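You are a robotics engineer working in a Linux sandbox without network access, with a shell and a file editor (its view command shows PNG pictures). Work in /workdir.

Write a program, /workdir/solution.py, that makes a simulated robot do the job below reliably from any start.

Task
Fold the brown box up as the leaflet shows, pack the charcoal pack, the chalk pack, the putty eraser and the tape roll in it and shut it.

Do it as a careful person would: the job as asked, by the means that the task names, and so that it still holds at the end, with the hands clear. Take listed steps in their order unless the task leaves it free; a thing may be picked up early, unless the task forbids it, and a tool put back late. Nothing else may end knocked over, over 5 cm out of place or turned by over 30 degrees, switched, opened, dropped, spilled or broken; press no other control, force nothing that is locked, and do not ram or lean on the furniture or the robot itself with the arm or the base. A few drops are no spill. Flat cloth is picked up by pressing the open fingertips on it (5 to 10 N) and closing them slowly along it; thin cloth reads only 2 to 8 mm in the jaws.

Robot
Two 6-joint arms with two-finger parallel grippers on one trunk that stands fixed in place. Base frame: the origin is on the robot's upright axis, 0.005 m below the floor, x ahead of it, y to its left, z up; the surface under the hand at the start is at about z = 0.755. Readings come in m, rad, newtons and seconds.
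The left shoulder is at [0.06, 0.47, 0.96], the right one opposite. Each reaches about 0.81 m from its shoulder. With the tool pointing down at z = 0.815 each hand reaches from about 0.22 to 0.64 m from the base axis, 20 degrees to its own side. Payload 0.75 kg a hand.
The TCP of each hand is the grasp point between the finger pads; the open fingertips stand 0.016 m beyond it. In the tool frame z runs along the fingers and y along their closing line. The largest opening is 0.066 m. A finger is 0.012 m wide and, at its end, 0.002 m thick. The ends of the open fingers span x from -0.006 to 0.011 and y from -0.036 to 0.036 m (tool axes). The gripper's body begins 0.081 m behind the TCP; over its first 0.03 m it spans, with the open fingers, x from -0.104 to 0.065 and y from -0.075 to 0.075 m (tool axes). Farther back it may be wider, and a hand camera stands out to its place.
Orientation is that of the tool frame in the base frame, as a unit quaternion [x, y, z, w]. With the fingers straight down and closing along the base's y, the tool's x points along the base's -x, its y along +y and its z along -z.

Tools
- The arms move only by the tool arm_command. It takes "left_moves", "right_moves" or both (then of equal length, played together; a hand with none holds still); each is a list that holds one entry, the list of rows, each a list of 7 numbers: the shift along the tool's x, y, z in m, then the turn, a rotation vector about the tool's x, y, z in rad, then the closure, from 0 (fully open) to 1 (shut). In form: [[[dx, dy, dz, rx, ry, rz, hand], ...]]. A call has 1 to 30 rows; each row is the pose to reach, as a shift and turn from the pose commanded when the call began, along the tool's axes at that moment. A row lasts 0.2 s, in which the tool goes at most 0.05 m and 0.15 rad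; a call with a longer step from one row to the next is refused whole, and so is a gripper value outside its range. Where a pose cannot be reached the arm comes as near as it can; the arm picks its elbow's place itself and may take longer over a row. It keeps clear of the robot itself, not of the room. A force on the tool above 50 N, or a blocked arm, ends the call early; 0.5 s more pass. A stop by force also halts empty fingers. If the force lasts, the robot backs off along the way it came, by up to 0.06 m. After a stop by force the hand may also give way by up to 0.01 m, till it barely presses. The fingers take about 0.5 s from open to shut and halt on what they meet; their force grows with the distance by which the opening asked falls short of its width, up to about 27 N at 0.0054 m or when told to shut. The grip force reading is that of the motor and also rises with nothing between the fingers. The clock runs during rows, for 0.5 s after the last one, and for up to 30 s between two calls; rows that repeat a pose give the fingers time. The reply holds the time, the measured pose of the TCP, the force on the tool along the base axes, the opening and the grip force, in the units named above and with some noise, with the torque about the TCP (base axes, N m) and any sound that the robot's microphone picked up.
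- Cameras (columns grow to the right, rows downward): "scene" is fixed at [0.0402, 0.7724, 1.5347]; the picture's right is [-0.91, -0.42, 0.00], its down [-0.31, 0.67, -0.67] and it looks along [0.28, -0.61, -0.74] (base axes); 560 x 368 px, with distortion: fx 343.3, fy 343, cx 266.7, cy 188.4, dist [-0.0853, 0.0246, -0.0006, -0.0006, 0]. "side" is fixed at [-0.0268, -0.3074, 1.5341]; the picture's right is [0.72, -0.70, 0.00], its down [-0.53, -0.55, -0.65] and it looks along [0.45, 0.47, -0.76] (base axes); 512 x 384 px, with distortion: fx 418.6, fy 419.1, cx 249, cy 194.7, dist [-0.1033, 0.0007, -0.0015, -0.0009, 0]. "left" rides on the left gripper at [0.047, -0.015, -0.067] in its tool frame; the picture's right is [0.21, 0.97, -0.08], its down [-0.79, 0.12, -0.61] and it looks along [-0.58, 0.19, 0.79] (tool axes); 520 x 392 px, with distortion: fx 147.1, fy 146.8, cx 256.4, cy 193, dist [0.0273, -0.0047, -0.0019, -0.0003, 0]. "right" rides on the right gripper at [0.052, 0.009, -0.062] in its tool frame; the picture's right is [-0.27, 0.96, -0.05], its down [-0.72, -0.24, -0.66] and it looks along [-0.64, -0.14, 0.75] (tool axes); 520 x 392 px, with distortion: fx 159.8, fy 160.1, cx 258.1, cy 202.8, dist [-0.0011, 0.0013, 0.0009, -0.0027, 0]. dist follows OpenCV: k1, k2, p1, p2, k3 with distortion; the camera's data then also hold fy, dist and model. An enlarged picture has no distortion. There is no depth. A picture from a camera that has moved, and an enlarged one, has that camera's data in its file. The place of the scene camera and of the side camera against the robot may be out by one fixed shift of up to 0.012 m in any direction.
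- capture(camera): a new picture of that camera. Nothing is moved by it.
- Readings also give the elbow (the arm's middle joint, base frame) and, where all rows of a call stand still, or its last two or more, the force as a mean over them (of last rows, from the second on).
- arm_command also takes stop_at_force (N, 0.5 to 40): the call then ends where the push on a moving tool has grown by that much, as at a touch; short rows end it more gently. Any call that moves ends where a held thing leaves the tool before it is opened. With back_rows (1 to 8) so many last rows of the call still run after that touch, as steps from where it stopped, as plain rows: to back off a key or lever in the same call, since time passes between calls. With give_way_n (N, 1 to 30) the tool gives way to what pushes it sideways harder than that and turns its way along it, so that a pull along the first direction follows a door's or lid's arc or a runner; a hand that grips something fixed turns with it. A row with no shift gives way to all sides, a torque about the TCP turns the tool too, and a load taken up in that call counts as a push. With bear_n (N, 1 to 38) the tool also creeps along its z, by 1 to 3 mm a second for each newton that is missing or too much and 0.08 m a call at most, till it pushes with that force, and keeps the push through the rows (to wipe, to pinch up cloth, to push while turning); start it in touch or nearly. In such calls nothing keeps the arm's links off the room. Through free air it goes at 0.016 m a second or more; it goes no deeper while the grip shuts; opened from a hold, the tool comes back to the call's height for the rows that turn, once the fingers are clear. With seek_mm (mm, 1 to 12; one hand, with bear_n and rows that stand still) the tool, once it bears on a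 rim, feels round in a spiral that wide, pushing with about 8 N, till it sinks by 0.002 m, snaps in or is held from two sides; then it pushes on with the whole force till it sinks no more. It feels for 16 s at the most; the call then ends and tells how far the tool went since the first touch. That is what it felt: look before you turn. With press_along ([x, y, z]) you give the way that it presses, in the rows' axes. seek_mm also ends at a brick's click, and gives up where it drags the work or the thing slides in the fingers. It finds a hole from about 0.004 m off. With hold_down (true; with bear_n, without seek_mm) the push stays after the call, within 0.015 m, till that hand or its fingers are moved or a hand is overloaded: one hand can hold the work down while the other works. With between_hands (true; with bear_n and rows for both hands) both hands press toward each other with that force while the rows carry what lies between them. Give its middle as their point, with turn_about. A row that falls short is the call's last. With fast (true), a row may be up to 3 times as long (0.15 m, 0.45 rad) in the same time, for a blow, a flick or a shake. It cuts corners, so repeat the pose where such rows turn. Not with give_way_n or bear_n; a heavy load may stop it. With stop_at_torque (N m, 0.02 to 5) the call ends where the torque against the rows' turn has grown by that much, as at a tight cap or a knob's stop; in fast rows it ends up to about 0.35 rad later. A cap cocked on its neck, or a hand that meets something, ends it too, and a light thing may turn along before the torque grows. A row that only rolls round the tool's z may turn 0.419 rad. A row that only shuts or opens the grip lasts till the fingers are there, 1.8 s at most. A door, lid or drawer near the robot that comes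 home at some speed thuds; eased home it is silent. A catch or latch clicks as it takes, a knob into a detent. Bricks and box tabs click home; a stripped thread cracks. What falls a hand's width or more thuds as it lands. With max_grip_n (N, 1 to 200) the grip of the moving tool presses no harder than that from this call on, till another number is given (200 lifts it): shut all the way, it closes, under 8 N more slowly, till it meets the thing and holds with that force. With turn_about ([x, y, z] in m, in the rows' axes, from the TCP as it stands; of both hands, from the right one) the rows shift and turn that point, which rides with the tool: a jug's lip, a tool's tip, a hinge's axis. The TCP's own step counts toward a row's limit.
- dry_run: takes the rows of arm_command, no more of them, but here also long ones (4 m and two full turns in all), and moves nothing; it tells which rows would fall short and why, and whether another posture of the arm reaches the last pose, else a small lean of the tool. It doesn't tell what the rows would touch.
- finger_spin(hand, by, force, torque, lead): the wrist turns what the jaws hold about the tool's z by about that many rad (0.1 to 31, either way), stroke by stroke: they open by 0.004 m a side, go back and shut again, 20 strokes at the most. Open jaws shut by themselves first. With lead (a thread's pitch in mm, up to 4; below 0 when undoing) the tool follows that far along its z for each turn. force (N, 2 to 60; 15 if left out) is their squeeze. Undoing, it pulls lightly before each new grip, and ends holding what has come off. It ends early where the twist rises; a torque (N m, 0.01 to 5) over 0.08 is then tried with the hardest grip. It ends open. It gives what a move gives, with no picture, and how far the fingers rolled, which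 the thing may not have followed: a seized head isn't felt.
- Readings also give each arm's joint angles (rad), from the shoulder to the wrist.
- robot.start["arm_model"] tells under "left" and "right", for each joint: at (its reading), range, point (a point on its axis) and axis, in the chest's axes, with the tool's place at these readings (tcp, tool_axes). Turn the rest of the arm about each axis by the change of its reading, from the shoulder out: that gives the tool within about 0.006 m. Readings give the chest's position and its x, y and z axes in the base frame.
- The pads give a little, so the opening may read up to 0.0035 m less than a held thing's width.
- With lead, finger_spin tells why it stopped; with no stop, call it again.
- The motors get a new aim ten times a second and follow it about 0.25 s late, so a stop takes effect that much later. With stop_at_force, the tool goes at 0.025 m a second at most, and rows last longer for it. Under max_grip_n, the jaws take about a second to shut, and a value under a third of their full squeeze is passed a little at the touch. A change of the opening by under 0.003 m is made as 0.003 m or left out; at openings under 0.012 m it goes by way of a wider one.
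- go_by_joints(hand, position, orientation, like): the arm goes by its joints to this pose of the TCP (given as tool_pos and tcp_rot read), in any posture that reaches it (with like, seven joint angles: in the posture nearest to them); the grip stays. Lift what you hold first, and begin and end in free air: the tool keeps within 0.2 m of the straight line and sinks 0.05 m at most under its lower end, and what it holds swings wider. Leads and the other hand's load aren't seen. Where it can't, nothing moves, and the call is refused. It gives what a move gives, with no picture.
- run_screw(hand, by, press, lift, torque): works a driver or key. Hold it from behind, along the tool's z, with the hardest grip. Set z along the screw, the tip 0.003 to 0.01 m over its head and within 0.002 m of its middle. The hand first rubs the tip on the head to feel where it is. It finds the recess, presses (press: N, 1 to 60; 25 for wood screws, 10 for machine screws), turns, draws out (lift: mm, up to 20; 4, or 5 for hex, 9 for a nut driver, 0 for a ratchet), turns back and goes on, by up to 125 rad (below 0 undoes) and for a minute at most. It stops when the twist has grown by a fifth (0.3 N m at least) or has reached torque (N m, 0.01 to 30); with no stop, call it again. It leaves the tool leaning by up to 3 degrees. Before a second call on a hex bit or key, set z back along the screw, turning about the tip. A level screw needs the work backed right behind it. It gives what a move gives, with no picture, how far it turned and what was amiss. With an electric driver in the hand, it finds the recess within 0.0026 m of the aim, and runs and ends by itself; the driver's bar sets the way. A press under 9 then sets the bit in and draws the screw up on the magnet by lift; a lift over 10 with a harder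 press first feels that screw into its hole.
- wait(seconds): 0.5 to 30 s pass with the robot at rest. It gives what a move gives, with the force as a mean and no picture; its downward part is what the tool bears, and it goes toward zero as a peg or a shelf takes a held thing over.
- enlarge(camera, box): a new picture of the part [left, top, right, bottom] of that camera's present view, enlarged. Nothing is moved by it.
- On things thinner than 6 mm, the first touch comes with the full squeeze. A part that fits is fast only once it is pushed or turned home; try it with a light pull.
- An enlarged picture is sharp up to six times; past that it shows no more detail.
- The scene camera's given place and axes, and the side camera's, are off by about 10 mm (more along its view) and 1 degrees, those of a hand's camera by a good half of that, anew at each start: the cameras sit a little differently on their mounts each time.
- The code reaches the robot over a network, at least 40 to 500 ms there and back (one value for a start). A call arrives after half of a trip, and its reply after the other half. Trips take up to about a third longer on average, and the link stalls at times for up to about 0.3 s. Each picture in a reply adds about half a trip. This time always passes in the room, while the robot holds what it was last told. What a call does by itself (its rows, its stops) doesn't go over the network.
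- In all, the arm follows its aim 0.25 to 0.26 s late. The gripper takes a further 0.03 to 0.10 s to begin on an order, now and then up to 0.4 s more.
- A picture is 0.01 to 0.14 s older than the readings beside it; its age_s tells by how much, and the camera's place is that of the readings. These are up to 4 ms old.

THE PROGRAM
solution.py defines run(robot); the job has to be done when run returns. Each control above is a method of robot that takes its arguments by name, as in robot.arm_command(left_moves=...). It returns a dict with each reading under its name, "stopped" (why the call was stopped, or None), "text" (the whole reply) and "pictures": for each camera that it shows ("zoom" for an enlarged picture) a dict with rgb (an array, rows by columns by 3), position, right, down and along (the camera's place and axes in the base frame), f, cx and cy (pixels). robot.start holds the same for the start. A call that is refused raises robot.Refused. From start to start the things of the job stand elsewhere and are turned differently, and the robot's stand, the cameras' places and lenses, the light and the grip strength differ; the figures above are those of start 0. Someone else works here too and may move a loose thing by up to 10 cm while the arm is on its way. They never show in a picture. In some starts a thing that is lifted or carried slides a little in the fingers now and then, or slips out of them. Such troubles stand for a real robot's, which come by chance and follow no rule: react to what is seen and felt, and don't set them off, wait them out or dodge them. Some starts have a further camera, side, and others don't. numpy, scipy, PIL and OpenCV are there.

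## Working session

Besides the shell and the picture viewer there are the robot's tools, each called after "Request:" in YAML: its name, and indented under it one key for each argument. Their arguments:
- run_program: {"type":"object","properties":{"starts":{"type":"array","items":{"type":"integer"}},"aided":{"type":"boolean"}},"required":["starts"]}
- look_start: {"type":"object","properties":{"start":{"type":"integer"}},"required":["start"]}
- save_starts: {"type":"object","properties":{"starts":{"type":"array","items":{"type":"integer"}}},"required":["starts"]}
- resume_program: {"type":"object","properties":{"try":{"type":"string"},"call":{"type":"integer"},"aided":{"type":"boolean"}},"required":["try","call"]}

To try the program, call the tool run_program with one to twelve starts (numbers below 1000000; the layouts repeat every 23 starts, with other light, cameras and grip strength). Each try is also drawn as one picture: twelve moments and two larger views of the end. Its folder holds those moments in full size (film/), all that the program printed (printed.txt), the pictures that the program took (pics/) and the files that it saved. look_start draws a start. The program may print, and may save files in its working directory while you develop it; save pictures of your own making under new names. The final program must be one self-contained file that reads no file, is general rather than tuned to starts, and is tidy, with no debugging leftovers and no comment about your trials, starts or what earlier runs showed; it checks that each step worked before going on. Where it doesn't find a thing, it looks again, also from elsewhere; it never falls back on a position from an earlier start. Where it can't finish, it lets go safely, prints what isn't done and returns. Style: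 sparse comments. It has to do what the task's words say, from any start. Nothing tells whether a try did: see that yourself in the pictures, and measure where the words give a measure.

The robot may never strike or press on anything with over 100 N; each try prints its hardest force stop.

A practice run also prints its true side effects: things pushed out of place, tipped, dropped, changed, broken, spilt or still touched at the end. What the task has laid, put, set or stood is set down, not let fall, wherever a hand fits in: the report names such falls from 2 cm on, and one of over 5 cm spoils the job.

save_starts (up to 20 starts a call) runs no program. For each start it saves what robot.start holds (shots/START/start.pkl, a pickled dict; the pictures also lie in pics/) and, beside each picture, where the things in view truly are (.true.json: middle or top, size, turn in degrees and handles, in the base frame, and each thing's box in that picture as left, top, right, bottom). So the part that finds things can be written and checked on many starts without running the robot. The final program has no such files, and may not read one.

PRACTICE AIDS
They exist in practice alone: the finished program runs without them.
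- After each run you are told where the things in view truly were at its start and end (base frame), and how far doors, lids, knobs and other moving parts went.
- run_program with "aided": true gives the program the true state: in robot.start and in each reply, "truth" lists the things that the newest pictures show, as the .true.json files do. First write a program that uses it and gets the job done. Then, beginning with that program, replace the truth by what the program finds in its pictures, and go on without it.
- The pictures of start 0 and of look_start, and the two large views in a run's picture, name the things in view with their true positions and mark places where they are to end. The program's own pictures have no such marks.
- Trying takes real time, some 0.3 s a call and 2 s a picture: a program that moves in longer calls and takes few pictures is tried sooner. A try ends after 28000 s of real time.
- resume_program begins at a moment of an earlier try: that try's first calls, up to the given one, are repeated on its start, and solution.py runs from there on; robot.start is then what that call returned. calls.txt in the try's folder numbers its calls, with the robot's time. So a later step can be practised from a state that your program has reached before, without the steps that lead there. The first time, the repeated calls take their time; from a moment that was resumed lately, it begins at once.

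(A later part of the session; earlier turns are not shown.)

```bash
cd /workdir && cat src/kin.py src/box.py src/arm.py
```

```text
import math
import re

import cv2
import numpy as np
from scipy import ndimage
from scipy.optimize import least_squares
from scipy.spatial.transform import Rotation

MM = 1e-3
DEG = math.pi / 180
EX, EY, EZ = np.eye(3)


def unit(v):
    return np.asarray(v, float) / np.linalg.norm(v)


def rot(vector):
    return cv2.Rodrigues(np.asarray(vector, float).reshape(3, 1))[0]


def rotvec(R):
    return Rotation.from_matrix(R).as_rotvec()


def pose(R=None, p=(0, 0, 0)):
    T = np.eye(4)
    if R is not None:
        T[:3, :3] = R
    T[:3, 3] = p
    return T


def inv(T):
    return pose(T[:3, :3].T, -T[:3, :3].T @ T[:3, 3])


def apply(T, points):
    return np.asarray(points, float) @ T[:3, :3].T + T[:3, 3]


def turn_about(point, vector):
    R = rot(vector)
    return pose(R, point - R @ point)


def wrap(angle, period=2 * math.pi):
    return (angle + period / 2) % period - period / 2


def blend(A, B, s):
    return pose(A[:3, :3] @ rot(s * rotvec(A[:3, :3].T @ B[:3, :3])), (1 - s) * A[:3, 3] + s * B[:3, 3])


class Kinematics:
    UPPER, CRANK, FORE, HAND = 0.305853, 0.195953, 0.3, 0.199744
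    TOOL = np.array([[0., 0, 1], [0, 1, 0], [-1, 0, 0]])

    def __init__(self, model, chest):
        self.shoulder = np.round(np.add(model['point'][1], chest), 3)
        self.sense = model['axis'][0][2]
        self.low, self.high = np.delete(np.array(model['range']), 2, 0).T

    def chain(self, q):
        s = self.sense
        waist = rot(EZ * s * q[0])
        elbow = self.shoulder + waist @ rot(EY * (q[1] + self.CRANK)) @ EZ * self.UPPER
        fore = waist @ rot(EY * (q[1] + q[2] - math.pi / 2)) @ rot(EX * s * q[3])
        wrist = elbow + fore[:, 0] * self.FORE
        hand = fore @ rot(EY * q[4]) @ rot(EX * s * q[5])
        axes = np.array([s * EZ, waist[:, 1], waist[:, 1], s * fore[:, 0], fore[:, 1], s * hand[:, 0]])
        points = np.array([self.shoulder, self.shoulder, elbow, wrist, wrist, wrist])
        return pose(hand @ self.TOOL, wrist + hand[:, 0] * self.HAND), axes, points

    def forward(self, q):
        return self.chain(q)[0]

    def jacobian(self, q):
        T, axes, points = self.chain(q)
        return np.vstack([np.cross(axes, T[:3, 3] - points).T, axes.T])

    def inverse(self, T):
        s = self.sense
        d = T[:3, 3] - T[:3, 2] * self.HAND - self.shoulder
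        span = np.linalg.norm(d)
        a, b = self.UPPER, self.FORE
        if not 0.05 < span < a + b - 1e-4:
            return None
        heading = math.atan2(d[1], d[0])
        upper = math.atan2(math.hypot(d[0], d[1]), d[2]) - math.acos((a * a + span ** 2 - b * b) / (2 * a * span))
        bend = math.acos((span ** 2 - a * a - b * b) / (2 * a * b))
        W = (rot(EZ * heading) @ rot(EY * (upper + bend - math.pi / 2))).T @ T[:3, :3] @ self.TOOL.T
        return np.array([s * heading, upper - self.CRANK, bend + self.CRANK, s * math.atan2(W[1, 0], -W[2, 0]),
                         math.acos(np.clip(W[0, 0], -1, 1)), s * math.atan2(W[0, 1], W[0, 2])])

    def margin(self, T):
        q = self.inverse(T)
        return -1.0 if q is None else min((q - self.low).min(), (self.high - q).min(), q[2] - self.CRANK - 0.15, q[4] - 0.15)


class Camera:
    def __init__(self, picture):
        self.rgb = np.ascontiguousarray(picture['rgb'], np.uint8)
        u, _, vt = np.linalg.svd(np.c_[picture['right'], picture['down'], picture['along']])
        self.T = pose(u @ vt, picture['position'])
        self.focal = np.array([picture['f'], picture.get('fy', picture['f'])], float)
        self.centre = np.array([picture['cx'], picture['cy']], float)
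        self.dist = np.array(picture.get('dist', np.zeros(5)), float)
        r = np.linspace(0, 2.5, 251)
        slope = np.gradient(r * (1 + self.dist[0] * r ** 2 + self.dist[1] * r ** 4 + self.dist[4] * r ** 6), r)
        self.limit = r[np.argmax(np.r_[slope[:-1] < 0.55, True])] ** 2
        self.log = np.log(cv2.GaussianBlur(self.rgb.astype(np.float32), (0, 0), 0.8) + 25)

    def project(self, points, T=None):
        T = self.T if T is None else T
        d = (np.asarray(points, float) - T[:3, 3]) @ T[:3, :3]
        depth = np.maximum(d[..., 2], 1e-4)
        x, y = d[..., 0] / depth, d[..., 1] / depth
        k1, k2, p1, p2, k3 = self.dist
        r2 = x * x + y * y
        c = np.minimum(r2, self.limit)
        gain = 1 + c * (k1 + c * (k2 + c * k3)) + np.minimum(r2 - c, 1)
        fade = c / np.maximum(r2, 1e-12)
        return np.stack([x * gain + fade * (2 * p1 * x * y + p2 * (r2 + 2 * x * x)),
                         y * gain + fade * (p1 * (r2 + 2 * y * y) + 2 * p2 * x * y)], -1) * self.focal + self.centre

    def rays(self, px):
        K = np.array([[self.focal[0], 0, self.centre[0]], [0, self.focal[1], self.centre[1]], [0, 0, 1]])
        xy = cv2.undistortPoints(np.asarray(px, float).reshape(-1, 1, 2), K, self.dist).reshape(-1, 2)
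        return np.c_[xy, np.ones(len(xy))] @ self.T[:3, :3].T

    def inside(self, px, border=2):
        h, w = self.rgb.shape[:2]
        return (px[..., 0] > border) & (px[..., 1] > border) & (px[..., 0] < w - 1 - border) & (px[..., 1] < h - 1 - border)


def sample(image, px):
    flat = np.clip(px.reshape(-1, px.shape[-2], 2), -1e4, 1e4).astype(np.float32)
    out = cv2.remap(image, flat[..., 0], flat[..., 1], cv2.INTER_LINEAR, borderMode=cv2.BORDER_REPLICATE)
    return out.reshape(px.shape[:-1] + image.shape[2:])


def mirrored(half):
    return half + [(-u, v) for u, v in half[::-1]]


def die_cut():
    """Panels of the blank in mm: parent, a point on the crease, its axis, outline. u runs across, v toward the lid."""
    panels = {
        'base': (None, (0, 0), EX, mirrored([(91.5, -96.5), (91.5, 96.5)])),
        'front': ('base', (0, -96.5), -EX, mirrored([(93, -141.5), (93, -96.5)])),
        'top': ('front', (0, -141.5), -EX, mirrored([(89, -148.5), (89, -141.5)])),
        'inner': ('top', (0, -148.5), -EX, mirrored([(33.5, -192), (35.5, -195), (65, -195), (67, -192), (86, -192), (89, -148.5)])),
        'back': ('base', (0, 96.5), EX, mirrored([(91.5, 96.5), (91.5, 141.5)])),
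        'lid': ('back', (0, 141.5), EX, mirrored([(87.5, 141.5), (87.5, 324)])),
        'flap': ('lid', (0, 324), EX, mirrored([(81.5, 324), (70, 360)])),
    }
    for s in (-1, 1):
        for name, parent, point, axis, outline in (
                ('side', 'base', (91.5, 0), -s * EY, [(91.5, -93.3), (136.5, -93.3), (136.5, 93.3), (91.5, 93.3)]),
                ('front ear', ('side', s), (114, -93.3), -EX, [(95, -151.5), (125, -151.5), (134.5, -131), (134.5, -93.3), (95, -93.3)]),
                ('back ear', ('side', s), (114, 93.3), EX, [(95, 93.3), (134.5, 93.3), (134.5, 125), (124.5, 145), (95, 145)]),
                ('wing', 'lid', (87.5, 230), -s * EY, [(87.5, 147.5), (96.5, 150), (105.5, 157.5), (114.5, 170), (123.5, 187.5), (123.5, 303), (87.5, 317)])):
            panels[name, s] = (parent, (s * point[0], point[1]), axis, [(s * u, v) for u, v in outline][::s])
    return {k: (p, np.r_[c, 0] * MM, a, np.array(o) * MM) for k, (p, c, a, o) in panels.items()}


PANELS = die_cut()
NAMES = list(PANELS)
HALF_CARD = 1.5 * MM
PANEL_LOW = np.array([np.r_[PANELS[n][3].min(0), -HALF_CARD] for n in NAMES])
PANEL_HIGH = np.array([np.r_[PANELS[n][3].max(0), HALF_CARD] for n in NAMES])
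CHART_ORIGIN, CHART_STEP = np.array([-0.16, -0.22]), 0.25 * MM


def panel_chart():
    chart = np.zeros((2400, 1280), np.uint8)
    for i, name in enumerate(NAMES):
        cv2.fillPoly(chart, [np.round((PANELS[name][3] - CHART_ORIGIN) / CHART_STEP).astype(np.int32)], i + 1)
    return chart


CHART = panel_chart()


def panel_at(uv):
    i = np.clip(np.round((uv - CHART_ORIGIN) / CHART_STEP), 0, [1279, 2399]).astype(int)
    return CHART[i[..., 1], i[..., 0]].astype(int) - 1


def cut_edges(spacing=2.5 * MM):
    rows = []
    slots = [(0, np.array([(u - 18.5, -92), (u - 18.5, -87), (u + 18.5, -87), (u + 18.5, -92)]) * MM) for u in (-50.3, 50.3)]
    k = 0
    for i, outline in [(i, PANELS[n][3]) for i, n in enumerate(NAMES)] + slots:
        for a, b in zip(outline, np.roll(outline, -1, 0)):
            along = unit(b - a)
            out = np.array([along[1], -along[0]])
            n = int(np.linalg.norm(b - a) / spacing)
            k += 1
            for p in a + np.outer((np.arange(n) + 0.5) / max(n, 1), b - a):
                if panel_at(p + 0.8 * MM * out) < 0 or outline is not PANELS[NAMES[i]][3]:
                    rows.append([i, *p, 0, *out, 0, *along, 0, k, panel_at(p + 6 * MM * out) >= 0])
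    rows = np.array(rows)
    return rows[:, 0].astype(int), rows[:, 1:4], rows[:, 4:7], rows[:, 7:10], rows[:, 10].astype(int), rows[:, 11] > 0


EDGE_PANEL, EDGE_POINT, EDGE_OUT, EDGE_ALONG, EDGE_ID, EDGE_SLIT = cut_edges()


class Box:
    """Pose of the base panel and the angle of each crease in degrees."""

    def __init__(self, T, angles=None):
        self.T = T
        self.angles = dict.fromkeys(NAMES, 0.0) | (angles or {})

    def bent(self, angles):
        return Box(self.T, self.angles | angles)

    def frames(self):
        out = {None: self.T}
        for name, (parent, point, axis, _) in PANELS.items():
            out[name] = out[parent] @ turn_about(point, axis * self.angles[name] * DEG)
        return np.array([out[n] for n in NAMES])

    def point(self, name, u, v, w=0):
        return apply(self.frames()[NAMES.index(name)], np.array([u, v, w]) * MM)

    def crease(self, name, along=0.0):
        """Frame on a crease: x into the parent panel, z out of its inner face; the panel folds about +y."""
        parent, point, axis, _ = PANELS[name]
        return self.frames()[NAMES.index(parent)] @ pose(np.c_[np.cross(axis, EZ), axis, EZ], point + np.abs(axis) * along * MM)

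    def crossings(self, eye, points, frames, level=0.0):
        """Per panel, where the line from the eye through each point meets it: 1 at the point, inf for a miss."""
        R = frames[:, :3, :3]
        origin = np.einsum('pi,pij->pj', eye - frames[:, :3, 3], R)[:, None]
        way = (points - eye) @ R
        t = (level - origin[..., 2]) / np.where(np.abs(way[..., 2]) < 1e-9, 1e-9, way[..., 2])
        hit = panel_at(origin[..., :2] + t[..., None] * way[..., :2]) == np.arange(len(R))[:, None]
        return np.where(hit & (t > 0), t, np.inf)

    def contour(self, cam, T=None):
        """Visible points of the cut edges: index, place on the blank, pixel, outward normal, and if card lies behind."""
        T = cam.T if T is None else T
        eye, frames = T[:3, 3], self.frames()
        R = frames[EDGE_PANEL, :3, :3]
        P = np.einsum('nij,nj->ni', R, EDGE_POINT) + frames[EDGE_PANEL, :3, 3]
        out, along = np.einsum('nij,nj->ni', R, EDGE_OUT), np.einsum('nij,nj->ni', R, EDGE_ALONG)
        across = np.cross(P - eye, along)
        across /= np.linalg.norm(across, axis=1)[:, None] + 1e-12
        across *= np.where(np.sum(across * out, 1) < 0, -1, 1)[:, None]
        face = np.sign(np.sum(across * R[:, :, 2], 1)) * HALF_CARD
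        P = P + R[:, :, 2] * face[:, None]
        px = cam.project(P, T)
        keep = np.flatnonzero(cam.inside(px, 6) & ((P - eye) @ T[:3, 2] > 0.02))
        probe = P[keep] + 0.7 * MM * across[keep]
        t = np.minimum(self.crossings(eye, probe, frames, HALF_CARD), self.crossings(eye, probe, frames, -HALF_CARD))
        t[EDGE_PANEL[keep], np.arange(len(keep))] = np.inf
        t = t.min(0)
        keep, backed = keep[t > 1], np.isfinite(t[t > 1])
        tangent = cam.project(P[keep] + 1e-4 * along[keep], T) - px[keep]
        normal = tangent[:, ::-1] * [1, -1] / (np.linalg.norm(tangent, axis=1)[:, None] + 1e-12)
        normal *= np.sign(np.sum(normal * (cam.project(P[keep] + 1e-4 * across[keep], T) - px[keep]), 1))[:, None]
        return keep, EDGE_POINT[keep] + np.outer(face[keep], EZ), px[keep], normal, backed


class Trouble(Exception):
    pass


class Stopped(Trouble):
    pass


class OutOfReach(Trouble):
    pass


def small(x):
    return pose(rot(x[3:6]), x[:3])


FULL_GAP = 65.9 * MM
TIP = np.array([2.5, 0, 16]) * MM


class Arm:
    """Plans in true poses. Sag and friction of the soft joints are fed forward."""
    SAG = np.array([0, 3.15, 1.8, 17, 12, 0]) * 1e-3
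    DRY = np.array([2.9, 9.5, 8, 3.4, 4.6, 4.2]) * 1e-3
    LOADED = np.array([0, 1.4, 0, 0, 0, 0]) * 1e-3
    STIFFNESS = np.array([43, 265, 227, 78, 37, 10.4])

    def __init__(self, name, start):
        self.name = name
        self.kin = Kinematics(start['arm_model'][name], start['chest position'])
        self.offsets, self.mount = np.zeros(6), np.zeros(6)
        self.way, self.trim = np.zeros(6), np.zeros(6)
        self.shoulder_bias, self.preload, self.push = np.zeros(2), np.zeros(6), np.zeros(3)
        self.command = self.aim = None
        self.take(start)
        self.gap = self.opening

    def take(self, reply):
        n = self.name
        self.read = pose(Rotation.from_quat(reply[n + '_tcp_rot']).as_matrix(), reply[n + '_tool_pos'])
        self.q = np.delete(reply[n + '_joint angles'], 2)
        self.opening = reply[n + '_opening']
        self.force = np.array(reply[n + '_ft_force'])

    def correction(self, q):
        return self.kin.forward(q + self.offsets) @ inv(self.kin.forward(q))

    @property
    def tool(self):
        return self.correction(self.q) @ self.read

    @property
    def goal(self):
        return self.kin.forward(self.aim)

    def gravity(self, q):
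        T, axes, points = self.kin.chain(q)
        torque = np.zeros(6)
        for mass, p, n in ((0.79, 0.3 * points[1] + 0.7 * points[2], 2), (0.73, 0.38 * points[2] + 0.62 * points[3], 3),
                           (0.75, points[3] + 0.075 * T[:3, 2], 6)):
            torque[:n] += np.sum(np.cross(p - points[:n], -9.81 * mass * EZ) * axes[:n], 1)
        return torque

    def solve(self, T):
        if self.kin.margin(T) <= 0:
            raise OutOfReach(f'the {self.name} hand cannot reach {np.round(T[:3, 3], 3)}')
        return self.kin.inverse(T)

    def step_to(self, q, push):
        dq = (q - self.aim) / 0.0006
        torque = self.kin.jacobian(q).T @ np.r_[push, np.cross(self.kin.forward(q)[:3, :3] @ TIP, push)]
        preload = torque / self.STIFFNESS
        self.way = np.clip(self.way + dq + (preload - self.preload) / 0.004, -1, 1)
        self.aim, self.preload, self.push = q, preload, push
        g = self.gravity(q)
        lag = self.SAG * g - self.way * (self.DRY + self.LOADED * np.abs(g))
        lag[1] += self.shoulder_bias @ [1, self.way[1]]
        T = self.kin.forward(q - self.offsets - lag + preload)
        return pose(rot(self.trim[3:]) @ T[:3, :3], T[:3, 3] + self.trim[:3])

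    def halted(self):
        q = self.kin.inverse(self.read)
        self.command = self.kin.forward(q - self.SAG * self.gravity(q))

    def error(self):
        goal, tool = self.goal, self.tool
        return np.r_[goal[:3, 3] - tool[:3, 3], rotvec(goal[:3, :3] @ tool[:3, :3].T)]


class Rig:
    def __init__(self, robot):
        self.robot = robot
        self.left, self.right = Arm('left', robot.start), Arm('right', robot.start)
        self.arms = {'left': self.left, 'right': self.right}
        self.heard = ''

    def take(self, reply):
        for arm in self.arms.values():
            arm.take(reply)
        self.heard += reply['text']

    def anchor(self, arm, T):
        reply = self.robot.go_by_joints(hand=arm.name, position=T[:3, 3].tolist(),
                                        orientation=Rotation.from_matrix(T[:3, :3]).as_quat().tolist())
        self.take(reply)
        arm.command, arm.aim = T, arm.q + arm.offsets
        arm.way, arm.trim = np.zeros(6), np.zeros(6)

    def play(self, tracks, **options):
        """tracks: per arm, equally many (joint angles, finger gap, push)."""
        rows = {arm: [] for arm in tracks}
        last = {arm: arm.command for arm in tracks}
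        for steps in zip(*tracks.values()):
            aims = {arm: (arm.step_to(q, push), gap) for arm, (q, gap, push) in zip(tracks, steps)}
            moves = [inv(last[arm]) @ T for arm, (T, _) in aims.items()]
            n = 1 + int(max(max(np.linalg.norm(D[:3, 3]) / 0.048, np.linalg.norm(rotvec(D[:3, :3])) / 0.145) for D in moves))
            for arm, (T, gap) in aims.items():
                rows[arm] += [(blend(last[arm], T, (i + 1) / n), gap) for i in range(n)]
                last[arm] = T
        done, total = 0, len(next(iter(rows.values())))
        while done < total:
            part = range(done, min(done + 30, total))
            moves = {}
            for arm in tracks:
                steps = [(inv(arm.command) @ rows[arm][i][0], rows[arm][i][1]) for i in part]
                moves[arm.name + '_moves'] = [[[*D[:3, 3].tolist(), *rotvec(D[:3, :3]).tolist(), float(np.clip(1 - gap / FULL_GAP, 0, 1))]
                                               for D, gap in steps]]
                arm.command, arm.gap = rows[arm][part[-1]]
            reply = self.robot.arm_command(**moves, **options)
            self.take(reply)
            if 'out of reach' in reply['text']:
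                for arm in tracks:
                    arm.halted()
                raise Stopped('a hand fell short of its path')
            if not reply['stopped']:
                done += len(part)
                continue
            for arm in tracks:
                arm.halted()
            if 'held thing' not in reply['stopped']:
                raise Stopped(reply['stopped'])
            done += int(re.search(r'row (\d+)', reply['stopped']).group(1))
            done = min(done, total - 1)

    def line(self, arm, poses, gap=None, step=10 * MM, rest=0, push=(0, 0, 0)):
        track, A, now, push = [], arm.goal, arm.gap, np.array(push, float)
        gaps = gap if np.ndim(gap) else [arm.gap if gap is None else gap] * len(poses)
        for B, g in zip(poses, gaps):
            D = inv(A) @ B
            n = 1 + int(max(np.linalg.norm(D[:3, 3]) / step, np.linalg.norm(rotvec(D[:3, :3])) / min(0.12, 15 * step)))
            track += [(arm.solve(blend(A, B, (i + 1) / n)), now + (g - now) * (i + 1) / n, push) for i in range(n)]
            A, now = B, g
        return track + track[-1:] * rest

    def move(self, arm, poses, gap=None, step=10 * MM, rest=0, push=(0, 0, 0), **options):
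        self.play({arm: self.line(arm, poses, gap, step, rest, push)}, **options)

    def swing(self, arm, postures, gap=None):
        track, q0 = [], arm.aim
        for q1 in postures:
            shift = np.linalg.norm((arm.kin.forward(q1) - arm.kin.forward(q0))[:3, 3])
            n = 1 + int(max(np.linalg.norm(q1 - q0) / 0.13, shift / 0.035))
            track += [(q0 + (q1 - q0) * (i + 1) / n, arm.gap if gap is None else gap, np.zeros(3)) for i in range(n)]
            q0, swept = q1, abs(q1[1] - q0[1])
        arm.trim = np.zeros(6)
        self.play({arm: track})
        if swept > 0.05:
            miss = -arm.error()[2] / arm.kin.jacobian(arm.q)[2, 1]
            arm.shoulder_bias += 0.2 * np.clip(miss, -0.008, 0.008) * np.array([1, arm.way[1]])

    def nudge(self, arm, twist):
        J = arm.kin.jacobian(arm.aim)
        dq = J.T @ np.linalg.solve(J @ J.T + 1e-5 * np.eye(6), twist)
        arm.way = np.clip(arm.way + dq / 0.0006, -1, 1)
        arm.trim += twist
        self.play({arm: [(arm.aim, arm.gap, arm.push)] * 2})

    def settle(self, arm, tolerance=0.8 * MM, axes=(1, 1, 1), tries=3):
        for _ in range(tries):
            e = arm.error()[:3] * axes
            if np.abs(e).max() < tolerance:
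                break
            self.nudge(arm, np.r_[np.clip(e, -0.01, 0.01), 0, 0, 0])


def hand_pose(tip, closing, lean=(0, 0, 0), finger=0, gap=0.0):
    """Tool pose with a fingertip (0: their middle) at tip. The jaws close along closing; the wrist leans toward lean by its length."""
    y = unit([closing[0], closing[1], 0])
    R = rot(np.cross(EZ, lean)) @ np.c_[np.cross(y, -EZ), y, -EZ]
    return pose(R, tip - R @ (TIP + EY * finger * gap / 2))
```

```bash
cd /workdir && cat src/plan.py src/job.py
```

```text
def hand_spheres():
    """x, y, z, radius in the tool frame, and how far each moves along y with the finger gap."""
    spheres = []
    for depth, r in ((1, 1), (8, 2.5), (17, 4), (28, 6), (42, 8), (58, 11), (76, 15)):
        for x in (-2.3 - min(0.384 * depth, 26) + r, 7.3 + min(0.23 * depth, 16) - r):
            spheres += [(x, f * (0.123 * depth + r), 16 - depth, r, f * 500) for f in (-1, 1)]
    spheres += [(x, y, -96, 16, 0) for x in (-16, 16) for y in (-60, -36, -12, 12, 36, 60)]
    spheres += [(-52, 0, -108, 20, 0), (-90, 0, -112, 31, 0), (52, 0, -73, 17, 0)] + [(0, 0, z, 38, 0) for z in (-135, -168, -200)]
    return np.array(spheres) * MM


SPHERES = hand_spheres()
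FINGER_ENDS, FINGERS = 12, 28
TRUNK_FRONT, TRUNK_TOP = 0.19, 0.86


def solid_distance(frames, low, high, points):
    local = (points - frames[:, None, :3, 3]) @ frames[:, :3, :3]
    return np.linalg.norm(np.maximum(np.maximum(low[:, None] - local, local - high[:, None]), 0), axis=2).min(0)


def raised(T, height):
    return pose(None, EZ * height * MM) @ T


def backed(T, distance):
    return T @ pose(None, -EZ * distance * MM)


class Mover:
    """Moves the arms clear of the table, the trunk, the box, the things and each other."""

    def __init__(self, robot):
        self.rig = Rig(robot)
        self.left, self.right = self.rig.left, self.rig.right
        self.box = None
        self.things = {}
        self.far_limit = 0.63

    def other(self, arm):
        return self.right if arm is self.left else self.left

    @property
    def table(self):
        return self.box.T[2, 3] - HALF_CARD

    @staticmethod
    def shape(arm, q, gap):
        T, _, joints = arm.kin.chain(q)
        hand = apply(T, SPHERES[:, :3] + np.outer(SPHERES[:, 4] * gap, EY))
        forearm = joints[3] + np.outer(np.linspace(0.1, 1, 8), joints[2] - joints[3])
        return np.vstack([hand, forearm]), np.r_[SPHERES[:, 3], np.full(8, 0.046)]

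    def clearance_test(self, arm, touching=False, box=None, beside=None):
        """Gives the least distance of a posture from all obstacles. When touching, the fingers may meet box and table."""
        other = self.other(arm)
        there, radii = map(np.concatenate, zip(*[self.shape(other, q, FULL_GAP) for q in beside or [other.aim]]))
        frames = (box or self.box).frames()
        things = np.array([t.T for t in self.things.values()] + [pose()])
        sizes = np.array([t.size for t in self.things.values()] + [np.zeros(3)]) / 2
        ends, fingers = (FINGER_ENDS, FINGERS) if touching else (0, 0)

        def clearance(q, gap):
            P, r = self.shape(arm, q, gap)
            height = P[:, 2] - self.table
            return min((height - r)[ends:].min() + 0.01 * touching,
                       (np.hypot(np.maximum(P[:, 0] - TRUNK_FRONT, 0), np.maximum(P[:, 2] - TRUNK_TOP, 0)) - r).min(),
                       (self.far_limit + 0.25 * height - P[:, 0] - r).min(),
                       (np.linalg.norm(P[:, None] - there, axis=2) - r[:, None] - radii).min() - 0.012,
                       (solid_distance(frames, PANEL_LOW, PANEL_HIGH, P[fingers:]) - r[fingers:]).min(),
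                       (solid_distance(things, -sizes, sizes, P[ends:]) - r[ends:]).min())
        return clearance

    def ease(self, arm, poses, gap, clearance):
        """1 if the arm gets through these poses with room to spare, below 0 if it does not."""
        score, last = 1.0, None
        for T in poses:
            margin = arm.kin.margin(T)
            if margin < 0.08:
                return -1.0
            q = arm.kin.inverse(T)
            if last is not None and np.abs(q - last).max() > 1.6:
                return -1.0
            score, last = min(score, (margin - 0.08) / 0.25, clearance(q, gap) / 0.012), q
        return score

    def ranked(self, arm, options, poses_of, gap=FULL_GAP, box=None, beside=None):
        """options: (cost, option). Yields those whose poses the arm gets through, cheap and easy ones first."""
        clearance = self.clearance_test(arm, True, box, beside)
        found = []
        for cost, option in sorted(options, key=lambda o: o[0]):
            while found and found[-1][0] >= 1 - cost:
                yield found.pop()[1]
            score = self.ease(arm, poses_of(option), gap, clearance)
            if score > 0:
                found = sorted(found + [(score - cost, option)], key=lambda o: o[0])
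        yield from (option for _, option in reversed(found))

    def choose(self, arm, *args, **keys):
        for option in self.ranked(arm, *args, **keys):
            return option
        raise OutOfReach(f'no posture of the {arm.name} arm suits this step')

    def home(self, arm):
        return hand_pose(arm.kin.shoulder + [0.2, 0.17 * arm.kin.sense, 0.13], EY)

    def travel(self, arm, T, gap=None):
        gap = arm.gap if gap is None else gap
        clearance, wide = self.clearance_test(arm), max(gap, arm.gap)
        q0, q1 = arm.aim, arm.solve(T)
        needed = min(0.02, clearance(q0, wide) - 0.002, clearance(q1, wide) - 0.002)

        def free(route):
            for a, b in zip([q0] + route, route):
                n = 2 + int(np.linalg.norm((b - a) * [1, 1, 1, 0.5, 0.5, 0.3]) / 0.03)
                if any(clearance(a + (b - a) * i / n, wide) < needed for i in range(1, n + 1)):
                    return False
            return True

        home = self.home(arm)
        detours = [[]]
        for level in (0.08, 0.13, 0.2, 0.3, 0.35):
            ups = [raised(X, max(0, self.table + level - X[2, 3]) / MM) for X in (arm.goal, T)]
            detours += [ups[:1], ups[1:], ups]
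        detours += [[home]] + [[d[0], home, d[1]] for d in detours if len(d) == 2]
        for detour in detours:
            if all(arm.kin.margin(X) > 0.03 for X in detour):
                route = [arm.kin.inverse(X) for X in detour] + [q1]
                if free(route):
                    return self.rig.swing(arm, route, gap)
        raise OutOfReach(f'the {arm.name} arm finds no free way')

    def park(self, arm):
        self.travel(arm, self.home(arm), FULL_GAP)

    def approach(self, arm, T, gap, distance=55, short=8):
        self.travel(arm, raised(T, distance), gap)
        self.rig.move(arm, [raised(T, short)])
        self.rig.settle(arm, axes=(1, 1, 0.5))
        self.rig.move(arm, [T], step=3 * MM)

    def rise(self, arm, height=60):
        self.rig.move(arm, [raised(arm.goal, height)])

    @staticmethod
    def toward_shoulder(arm, point):
        return unit((arm.kin.shoulder - point) * [1, 1, 0])

    def leaning(self, arm, tip, turn=0.0, least=0.0, way=None):
        """Fingertips at tip, the wrist leaning toward the shoulder as little as the reach allows; turn rolls the hand."""
        way = self.toward_shoulder(arm, tip) if way is None else way
        for lean in np.arange(least, 76, 1.5):
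            R = hand_pose(tip, np.cross(way, EZ), way * lean * DEG)[:3, :3] @ rot(EZ * turn * DEG)
            T = pose(R, tip - R @ TIP)
            if np.linalg.norm(T[:3, 3] - R[:, 2] * arm.kin.HAND - arm.kin.shoulder) < 0.586:
                break
        return T


class Stance:
    """Hand poses across a crease: x into the parent panel, z up from it (mm), roll toward the parent (degrees)."""

    def __init__(self, name, along, flip, tilt):
        self.name, self.along, self.flip, self.tilt = name, along, flip, tilt

    def at(self, box, x, z, roll, gap, finger=1):
        R = rot(EY * roll * DEG) @ rot(EX * self.tilt * DEG) @ np.c_[self.flip * EY, self.flip * EX, -EZ]
        tip = TIP + (EY * finger * self.flip * gap / 2 - EX * 4.8 * np.sign(self.tilt * self.flip)) * MM
        return box.crease(self.name, self.along) @ pose(R, np.array([x, 0, z]) * MM - R @ tip)

    def gripping(self, box, radius, angle, lag=3):
        return self.at(box, -radius * math.cos(angle * DEG), radius * math.sin(angle * DEG), angle + lag - 90, 0)


def stances(name, places):
    return [(abs(along) / 300 + abs(tilt) / 60, Stance(name, along, flip, tilt))
            for along in places for flip in (1, -1) for tilt in (0, 10, -10, 20, -20, 30, -30)]


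def endwise(box, name, along, end, radius, angle, flip):
    """Hand pose that holds a panel by one end, the fingers lying along the crease."""
    R = rot(EY * angle * DEG)
    y, z = flip * R[:, 2], -end * EY
    tool = np.c_[np.cross(y, z), y, z]
    return box.crease(name, along) @ pose(tool, -R[:, 0] * radius * MM - tool @ TIP)


class Job(Mover):
    def __init__(self, robot):
        super().__init__(robot)
        self.fixed = {n: View(p, shift=np.zeros(6)) for n, p in robot.start['pictures'].items() if n in ('scene', 'side')}
        self.keeps = 0.58

    def snapshot(self, arm):
        return View(self.rig.robot.capture(camera=arm.name)['pictures'][arm.name], arm)

    def at(self, u, v, w=0):
        return apply(self.box.T, np.array([u, v, w]) * MM)

    def way(self, u, v, w=0):
        return self.box.T[:3, :3] @ [u, v, w]

    def expect(self, angles):
        self.box = self.box.bent(angles)

    def dwell(self, seconds):
        self.rig.take(self.rig.robot.wait(seconds=seconds))

    def wake(self):
        for arm in (self.left, self.right):
            self.rig.anchor(arm, pose(np.diag([-1., 1, -1]), arm.read[:3, 3] + 0.01 * EZ))
        self.park(self.right)

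    def survey(self):
        views = list(self.fixed.values())
        for arm, stations in ((self.left, ((0, 100, 150, 0, 0, 0), (-20, 120, 110, -80, 0, 30), (0, 0, 110, -90, -30, 0), (-30, -40, 120, -30, 0, -30),
                                           (0, 40, 110, 30, 20, 10), (-20, 130, 110, 80, -30, -10), (0, -60, 120, 60, -10, 30))),
                              (self.right, ((-40, -200, 140, 0, -20, -20), (0, -180, 110, 60, -35, 0), (-60, -150, 110, 120, 0, -35), (-20, -220, 140, 90, 0, 0)))):
            for u, v, w, turn, lu, lv in stations:
                T = hand_pose(self.at(u, v, w), rot(EZ * turn * DEG) @ self.way(0, 1), self.way(lu, lv) * DEG)
                while arm.kin.margin(T) < 0.15:
                    T[:2, 3] += 0.01 * unit((arm.kin.shoulder - T[:3, 3])[:2])
                self.travel(arm, T, FULL_GAP)
                views.append(self.snapshot(arm))
            self.park(arm)
        calibrate(views, self.box)
        return views

    def lever(self, name, edge, places=(0, 35, -35, 70, -70)):
        """Raises a panel off the table: one fingertip pins the crease, the other clamps the cut edge, and the hand rolls."""
        arm, rig, press = self.left, self.rig, -14 * EZ
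        x, _, z = apply(inv(self.box.crease(name)), edge) / MM
        gap = 5.5 - x + min(z / 6, 3)
        start = -2.5
        options = [(cost + (55 - roll) / 40, (s, roll)) for cost, s in stances(name, places) for roll in (55, 45, 35)]
        s, roll = self.choose(arm, options, lambda o: [o[0].at(self.box, 3, z, t, gap) for z, t in ((60, 0), (2, 0), (2, o[1] / 2), (12, o[1]))])
        self.approach(arm, s.at(self.box, 3, 1.5, start, gap), gap * MM)
        rig.move(arm, [arm.goal], push=press, rest=1)
        rig.move(arm, [s.at(self.box, 3, 1.5, start, gap - 2.5)], (gap - 19) * MM, push=press, rest=3, max_grip_n=9)
        held = arm.opening / MM
        caught = held > gap - 15
        if caught:
            rig.move(arm, [s.at(self.box, 3, 1.5, roll, held - 3)], (held - 14) * MM, step=5 * MM, push=press, rest=12)
            rig.move(arm, [s.at(self.box, 3, 1.5, roll - 12, held - 3)], step=5 * MM, push=press)
        rig.move(arm, [s.at(self.box, 3, 3, roll - 15 if caught else 0, gap + 4)], (gap + 4) * MM, rest=1)
        rig.move(arm, [s.at(self.box, 3, z, 0, gap + 4) for z in (6, 75)])
        return roll + 6 if caught else 0

    def fork(self, name):
        arm, rig = self.left, self.rig
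        angle = self.box.angles[name]
        options = [(cost + abs(lean - 15) / 30, (s, lean)) for cost, s in stances(name, (0, 35, -35, 70, -70))
                   for lean in (5, 10, 15, 20) if angle + lean > 58]
        s, lean = self.choose(arm, options, lambda o: [o[0].at(self.box, 2, z, -o[1], 42) for z in (70, 12)]
                              + [o[0].gripping(self.box, 16, a) for a in (100, 134)], 30 * MM)
        self.approach(arm, s.at(self.box, 2, 14, -lean, 42), 42 * MM)
        x = 1.5 - 11 * math.tan((lean + 2) * DEG)
        gaps = np.array([30, 24, 18, 14, 10, 6, 3, 0])
        rig.move(arm, [s.at(self.box, x, 11, -lean, max(g, 3)) for g in gaps], gaps * MM, step=2 * MM, rest=2, max_grip_n=22)
        return s

    def raise_side(self, side):
        name, arm, rig = ('side', side), self.left, self.rig
        while self.box.angles[name] < 41:
            gain = self.lever(name, self.box.point(name, side * 136.5, 0))
            self.expect({name: 0.53 * (self.box.angles[name] + gain)})
            self.look([name])
        s = self.fork(name)
        rig.move(arm, [s.gripping(self.box, 11.5, a, 5) for a in (85, 100, 115, 125, 135)], step=5 * MM)
        self.dwell(10)
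        rig.move(arm, [s.gripping(self.box, 11.5, a, 0) for a in (120, 100, 86)], step=5 * MM)
        rig.move(arm, [arm.goal], 36 * MM, rest=2)
        self.rise(arm, 70)
        self.expect({name: 135 * self.keeps})
        self.look([name])

    def steady(self, arm, spots, options, poses_of, gap, force=10):
        """Picks one of the options for the arm, and has the other hand hold the blank down at one of the spots, out of its way."""
        helper = self.other(arm)
        holds = [(least / 200 + abs(turn) / 900 + abs(swing) / 300,
                  self.leaning(helper, p, turn, least, rot(EZ * swing * DEG) @ self.toward_shoulder(helper, p)))
                 for p in spots for least in (0, 15, 30, 45) for turn in (0, 70, -70, 140, -140) for swing in (0, 40, -40)]
        for option in self.ranked(arm, options, poses_of, gap):
            for T in self.ranked(helper, holds, lambda T: [T, raised(T, 50)], 0, beside=[arm.solve(X) for X in poses_of(option)]):
                self.approach(helper, T, 0)
                self.rig.move(helper, [T], push=-force * EZ, rest=1)
                return option
        raise OutOfReach('the hands are in each other\'s way')

    def turn_ear(self, name, spots):
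        arm, rig, side = self.left, self.rig, name[1]
        end = side * (1 if name[0] == 'back ear' else -1)
        first, most = self.box.angles[name], min(86 / self.keeps, 155)

        def held(angle, flip, lean, lift=0):
            T = endwise(self.box, name, side * (8 + lift), end, 35, angle, flip)
            tip = apply(T, TIP)
            return hand_pose(tip, T[:3, 1], self.toward_shoulder(arm, tip) * lean * DEG)

        sweep = np.linspace(first, most, 16)
        self.park(arm)
        grip = self.steady(arm, spots, [(lean / 20, (flip, lean)) for flip in (1, -1) for lean in (0, 5, 10)],
                           lambda g: [held(first, *g, 50)] + [held(a, *g) for a in sweep[::3]], 20 * MM)
        self.approach(arm, held(first, *grip), 24 * MM, 45, 18)
        rig.move(arm, [arm.goal], 0, rest=4, max_grip_n=15)
        rig.move(arm, [held(a, *grip) for a in sweep])
        self.dwell(10)
        rest = most * self.keeps
        rig.move(arm, [held(a, *grip) for a in np.linspace(most, rest + 3, 7)])
        rig.move(arm, [arm.goal], 22 * MM, rest=2)
        self.rise(arm, 55)
        self.rise(self.right, 50)
        self.expect({name: rest})
        self.park(self.right)
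        self.look([name, ('side', side)])

    def curled(self, front, bend):
        """The box with the front wall at this angle, and the two creases of its top bent this far together."""
        top, inner = self.box.angles['top'], self.box.angles['inner']
        more = bend - top - inner
        return self.box.bent({'front': front, 'top': top + 0.2 * more, 'inner': inner + 0.8 * more})

    def curl_front(self):
        """The right hand pushes the front wall up and over by the inner wall, and pins it there."""
        arm, rig, chain = self.right, self.rig, ['front', 'top', 'inner']
        first = self.box.angles['top'] + self.box.angles['inner']
        rising = [(0, first), (1, 66), (6, 88), (22, 90), (42, 90), (62, 90)]
        over = [(70, 90), (78, 90), (84, 92), (87, 97)]
        local = inv(self.box.crease('front'))

        def path(option):
            s, rolls = option
            poses = []
            for (front, bend), roll in zip(rising + over, np.interp(range(10), (0, 5), rolls)):
                x, _, z = apply(local, self.curled(front, bend).point('inner', 0, -192, -1.5)) / MM
                slope = max(front + bend, 113 + roll) * DEG
                poses.append(s.at(self.box, x + 19 * math.cos(slope) - math.sin(slope), max(z - 19 * math.sin(slope), 4), roll, 0))
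            ahead = pose(None, self.way(0, -14 * MM)) @ poses[0]
            return [raised(ahead, 50), ahead] + poses

        options = [(abs(tilt) / 100 + abs(along + 76) / 200 + abs(a + 45) / 100 + abs(b + 45) / 100, (Stance('front', along, flip, tilt), (a, b)))
                   for along in (-76, -50) for flip in (1, -1) for tilt in (0, 12, -12, 24, -24) for a, b in ((-45, -45), (-35, -45), (-35, -58))]
        self.park(self.left)
        poses = path(self.steady(arm, [self.at(u, v, 1.5) for u in (-30, 30) for v in (20, 60)], options, path, 0, 14))
        self.approach(arm, poses[1], 0)
        rig.move(arm, poses[2:-len(over)], step=5 * MM, push=self.way(0, 1.5, -1), rest=1)
        self.box = self.curled(*rising[-1])
        self.look(chain)
        T = arm.tool
        tip = apply(T, TIP)
        spot = apply(inv(self.box.frames()[NAMES.index('inner')]), tip) / MM
        rig.move(arm, [pose(None, self.curled(*stage).point('inner', *spot) - tip) @ T for stage in over], step=3 * MM, push=-3.5 * EZ, rest=1)
        self.box = self.curled(*over[-1])
        self.rise(self.left, 80)
        self.look(chain)

    def lock_front(self):
        arm, rig = self.left, self.rig
        pinned = self.right.goal

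        def astride(s, angle, roll=13, radius=30, sink=0):
            """The inner fingertip on the inner wall as it hangs at this angle below level, the outer finger on the front wall's edge."""
            a, r = angle * DEG, roll * DEG
            x = angle / 18 + radius * math.cos(a) + 1.5 * math.sin(a)
            z = 50 - sink - radius * math.sin(a) + 1.5 * math.cos(a)
            dx, dz = x + 2 + max(0, 45 - angle) / 4, 46 - z
            gap = dx * math.cos(r) + dz * math.sin(r) - 0.123 * max(0, dz * math.cos(r) - dx * math.sin(r))
            return s.at(self.box, x, z, roll, gap), gap * MM

        def follow(angles, squeeze=0, **options):
            poses, gaps = zip(*[astride(s, a) for a in angles])
            rig.move(arm, poses, np.array(gaps) - squeeze * MM, step=3 * MM, **options)

        s = self.choose(arm, stances('front', (0, 20, 40, 60)), lambda s: [raised(astride(s, 0)[0], 40), astride(s, 90)[0]], 40 * MM)
        T, gap = astride(s, 0)
        self.approach(arm, raised(T, 3), gap, 40)
        follow(range(5, 26, 5), push=-4 * EZ, max_grip_n=12)
        follow(range(30, 41, 5), push=-4 * EZ)
        rig.move(self.right, [raised(backed(pinned, 20), 10)])
        follow(range(45, 56, 5), 1, push=-2 * EZ)
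        follow(range(60, 71, 5), 1, push=-2 * EZ)
        follow(range(75, 91, 5), 2, push=-2 * EZ)
        follow([90], 8, push=-2 * EZ, rest=3)
        rig.heard = ''
        T, gap = astride(s, 90, 3)
        rig.move(arm, [T], 2 * MM, step=2 * MM, push=-4 * EZ, rest=1)
        rig.move(arm, [raised(T, -6)], step=2 * MM, push=-20 * EZ, rest=1)
        if 'click' not in rig.heard:
            rig.move(arm, [T], step=2 * MM, push=-3 * EZ, max_grip_n=8)
            u = apply(inv(self.box.T) @ pinned, TIP)[0] / MM
            T = pose(None, self.at(u, -85, 49) - apply(pinned, TIP)) @ pinned
            rig.move(self.right, [raised(T, 12)])
            rig.settle(self.right)
            for force in (8, 16, 24):
                rig.move(self.right, [T], step=3 * MM, push=-force * EZ, rest=2)
            self.rise(self.right, 40)
        self.park(self.right)
        rig.move(arm, [s.at(self.box, 40, 20, 0, 60)], 60 * MM, step=3 * MM, rest=2)
        self.rise(arm, 70)
        self.expect({'front': 90, 'top': 90, 'inner': 90})
        self.look(['front', 'top', 'inner'])
```

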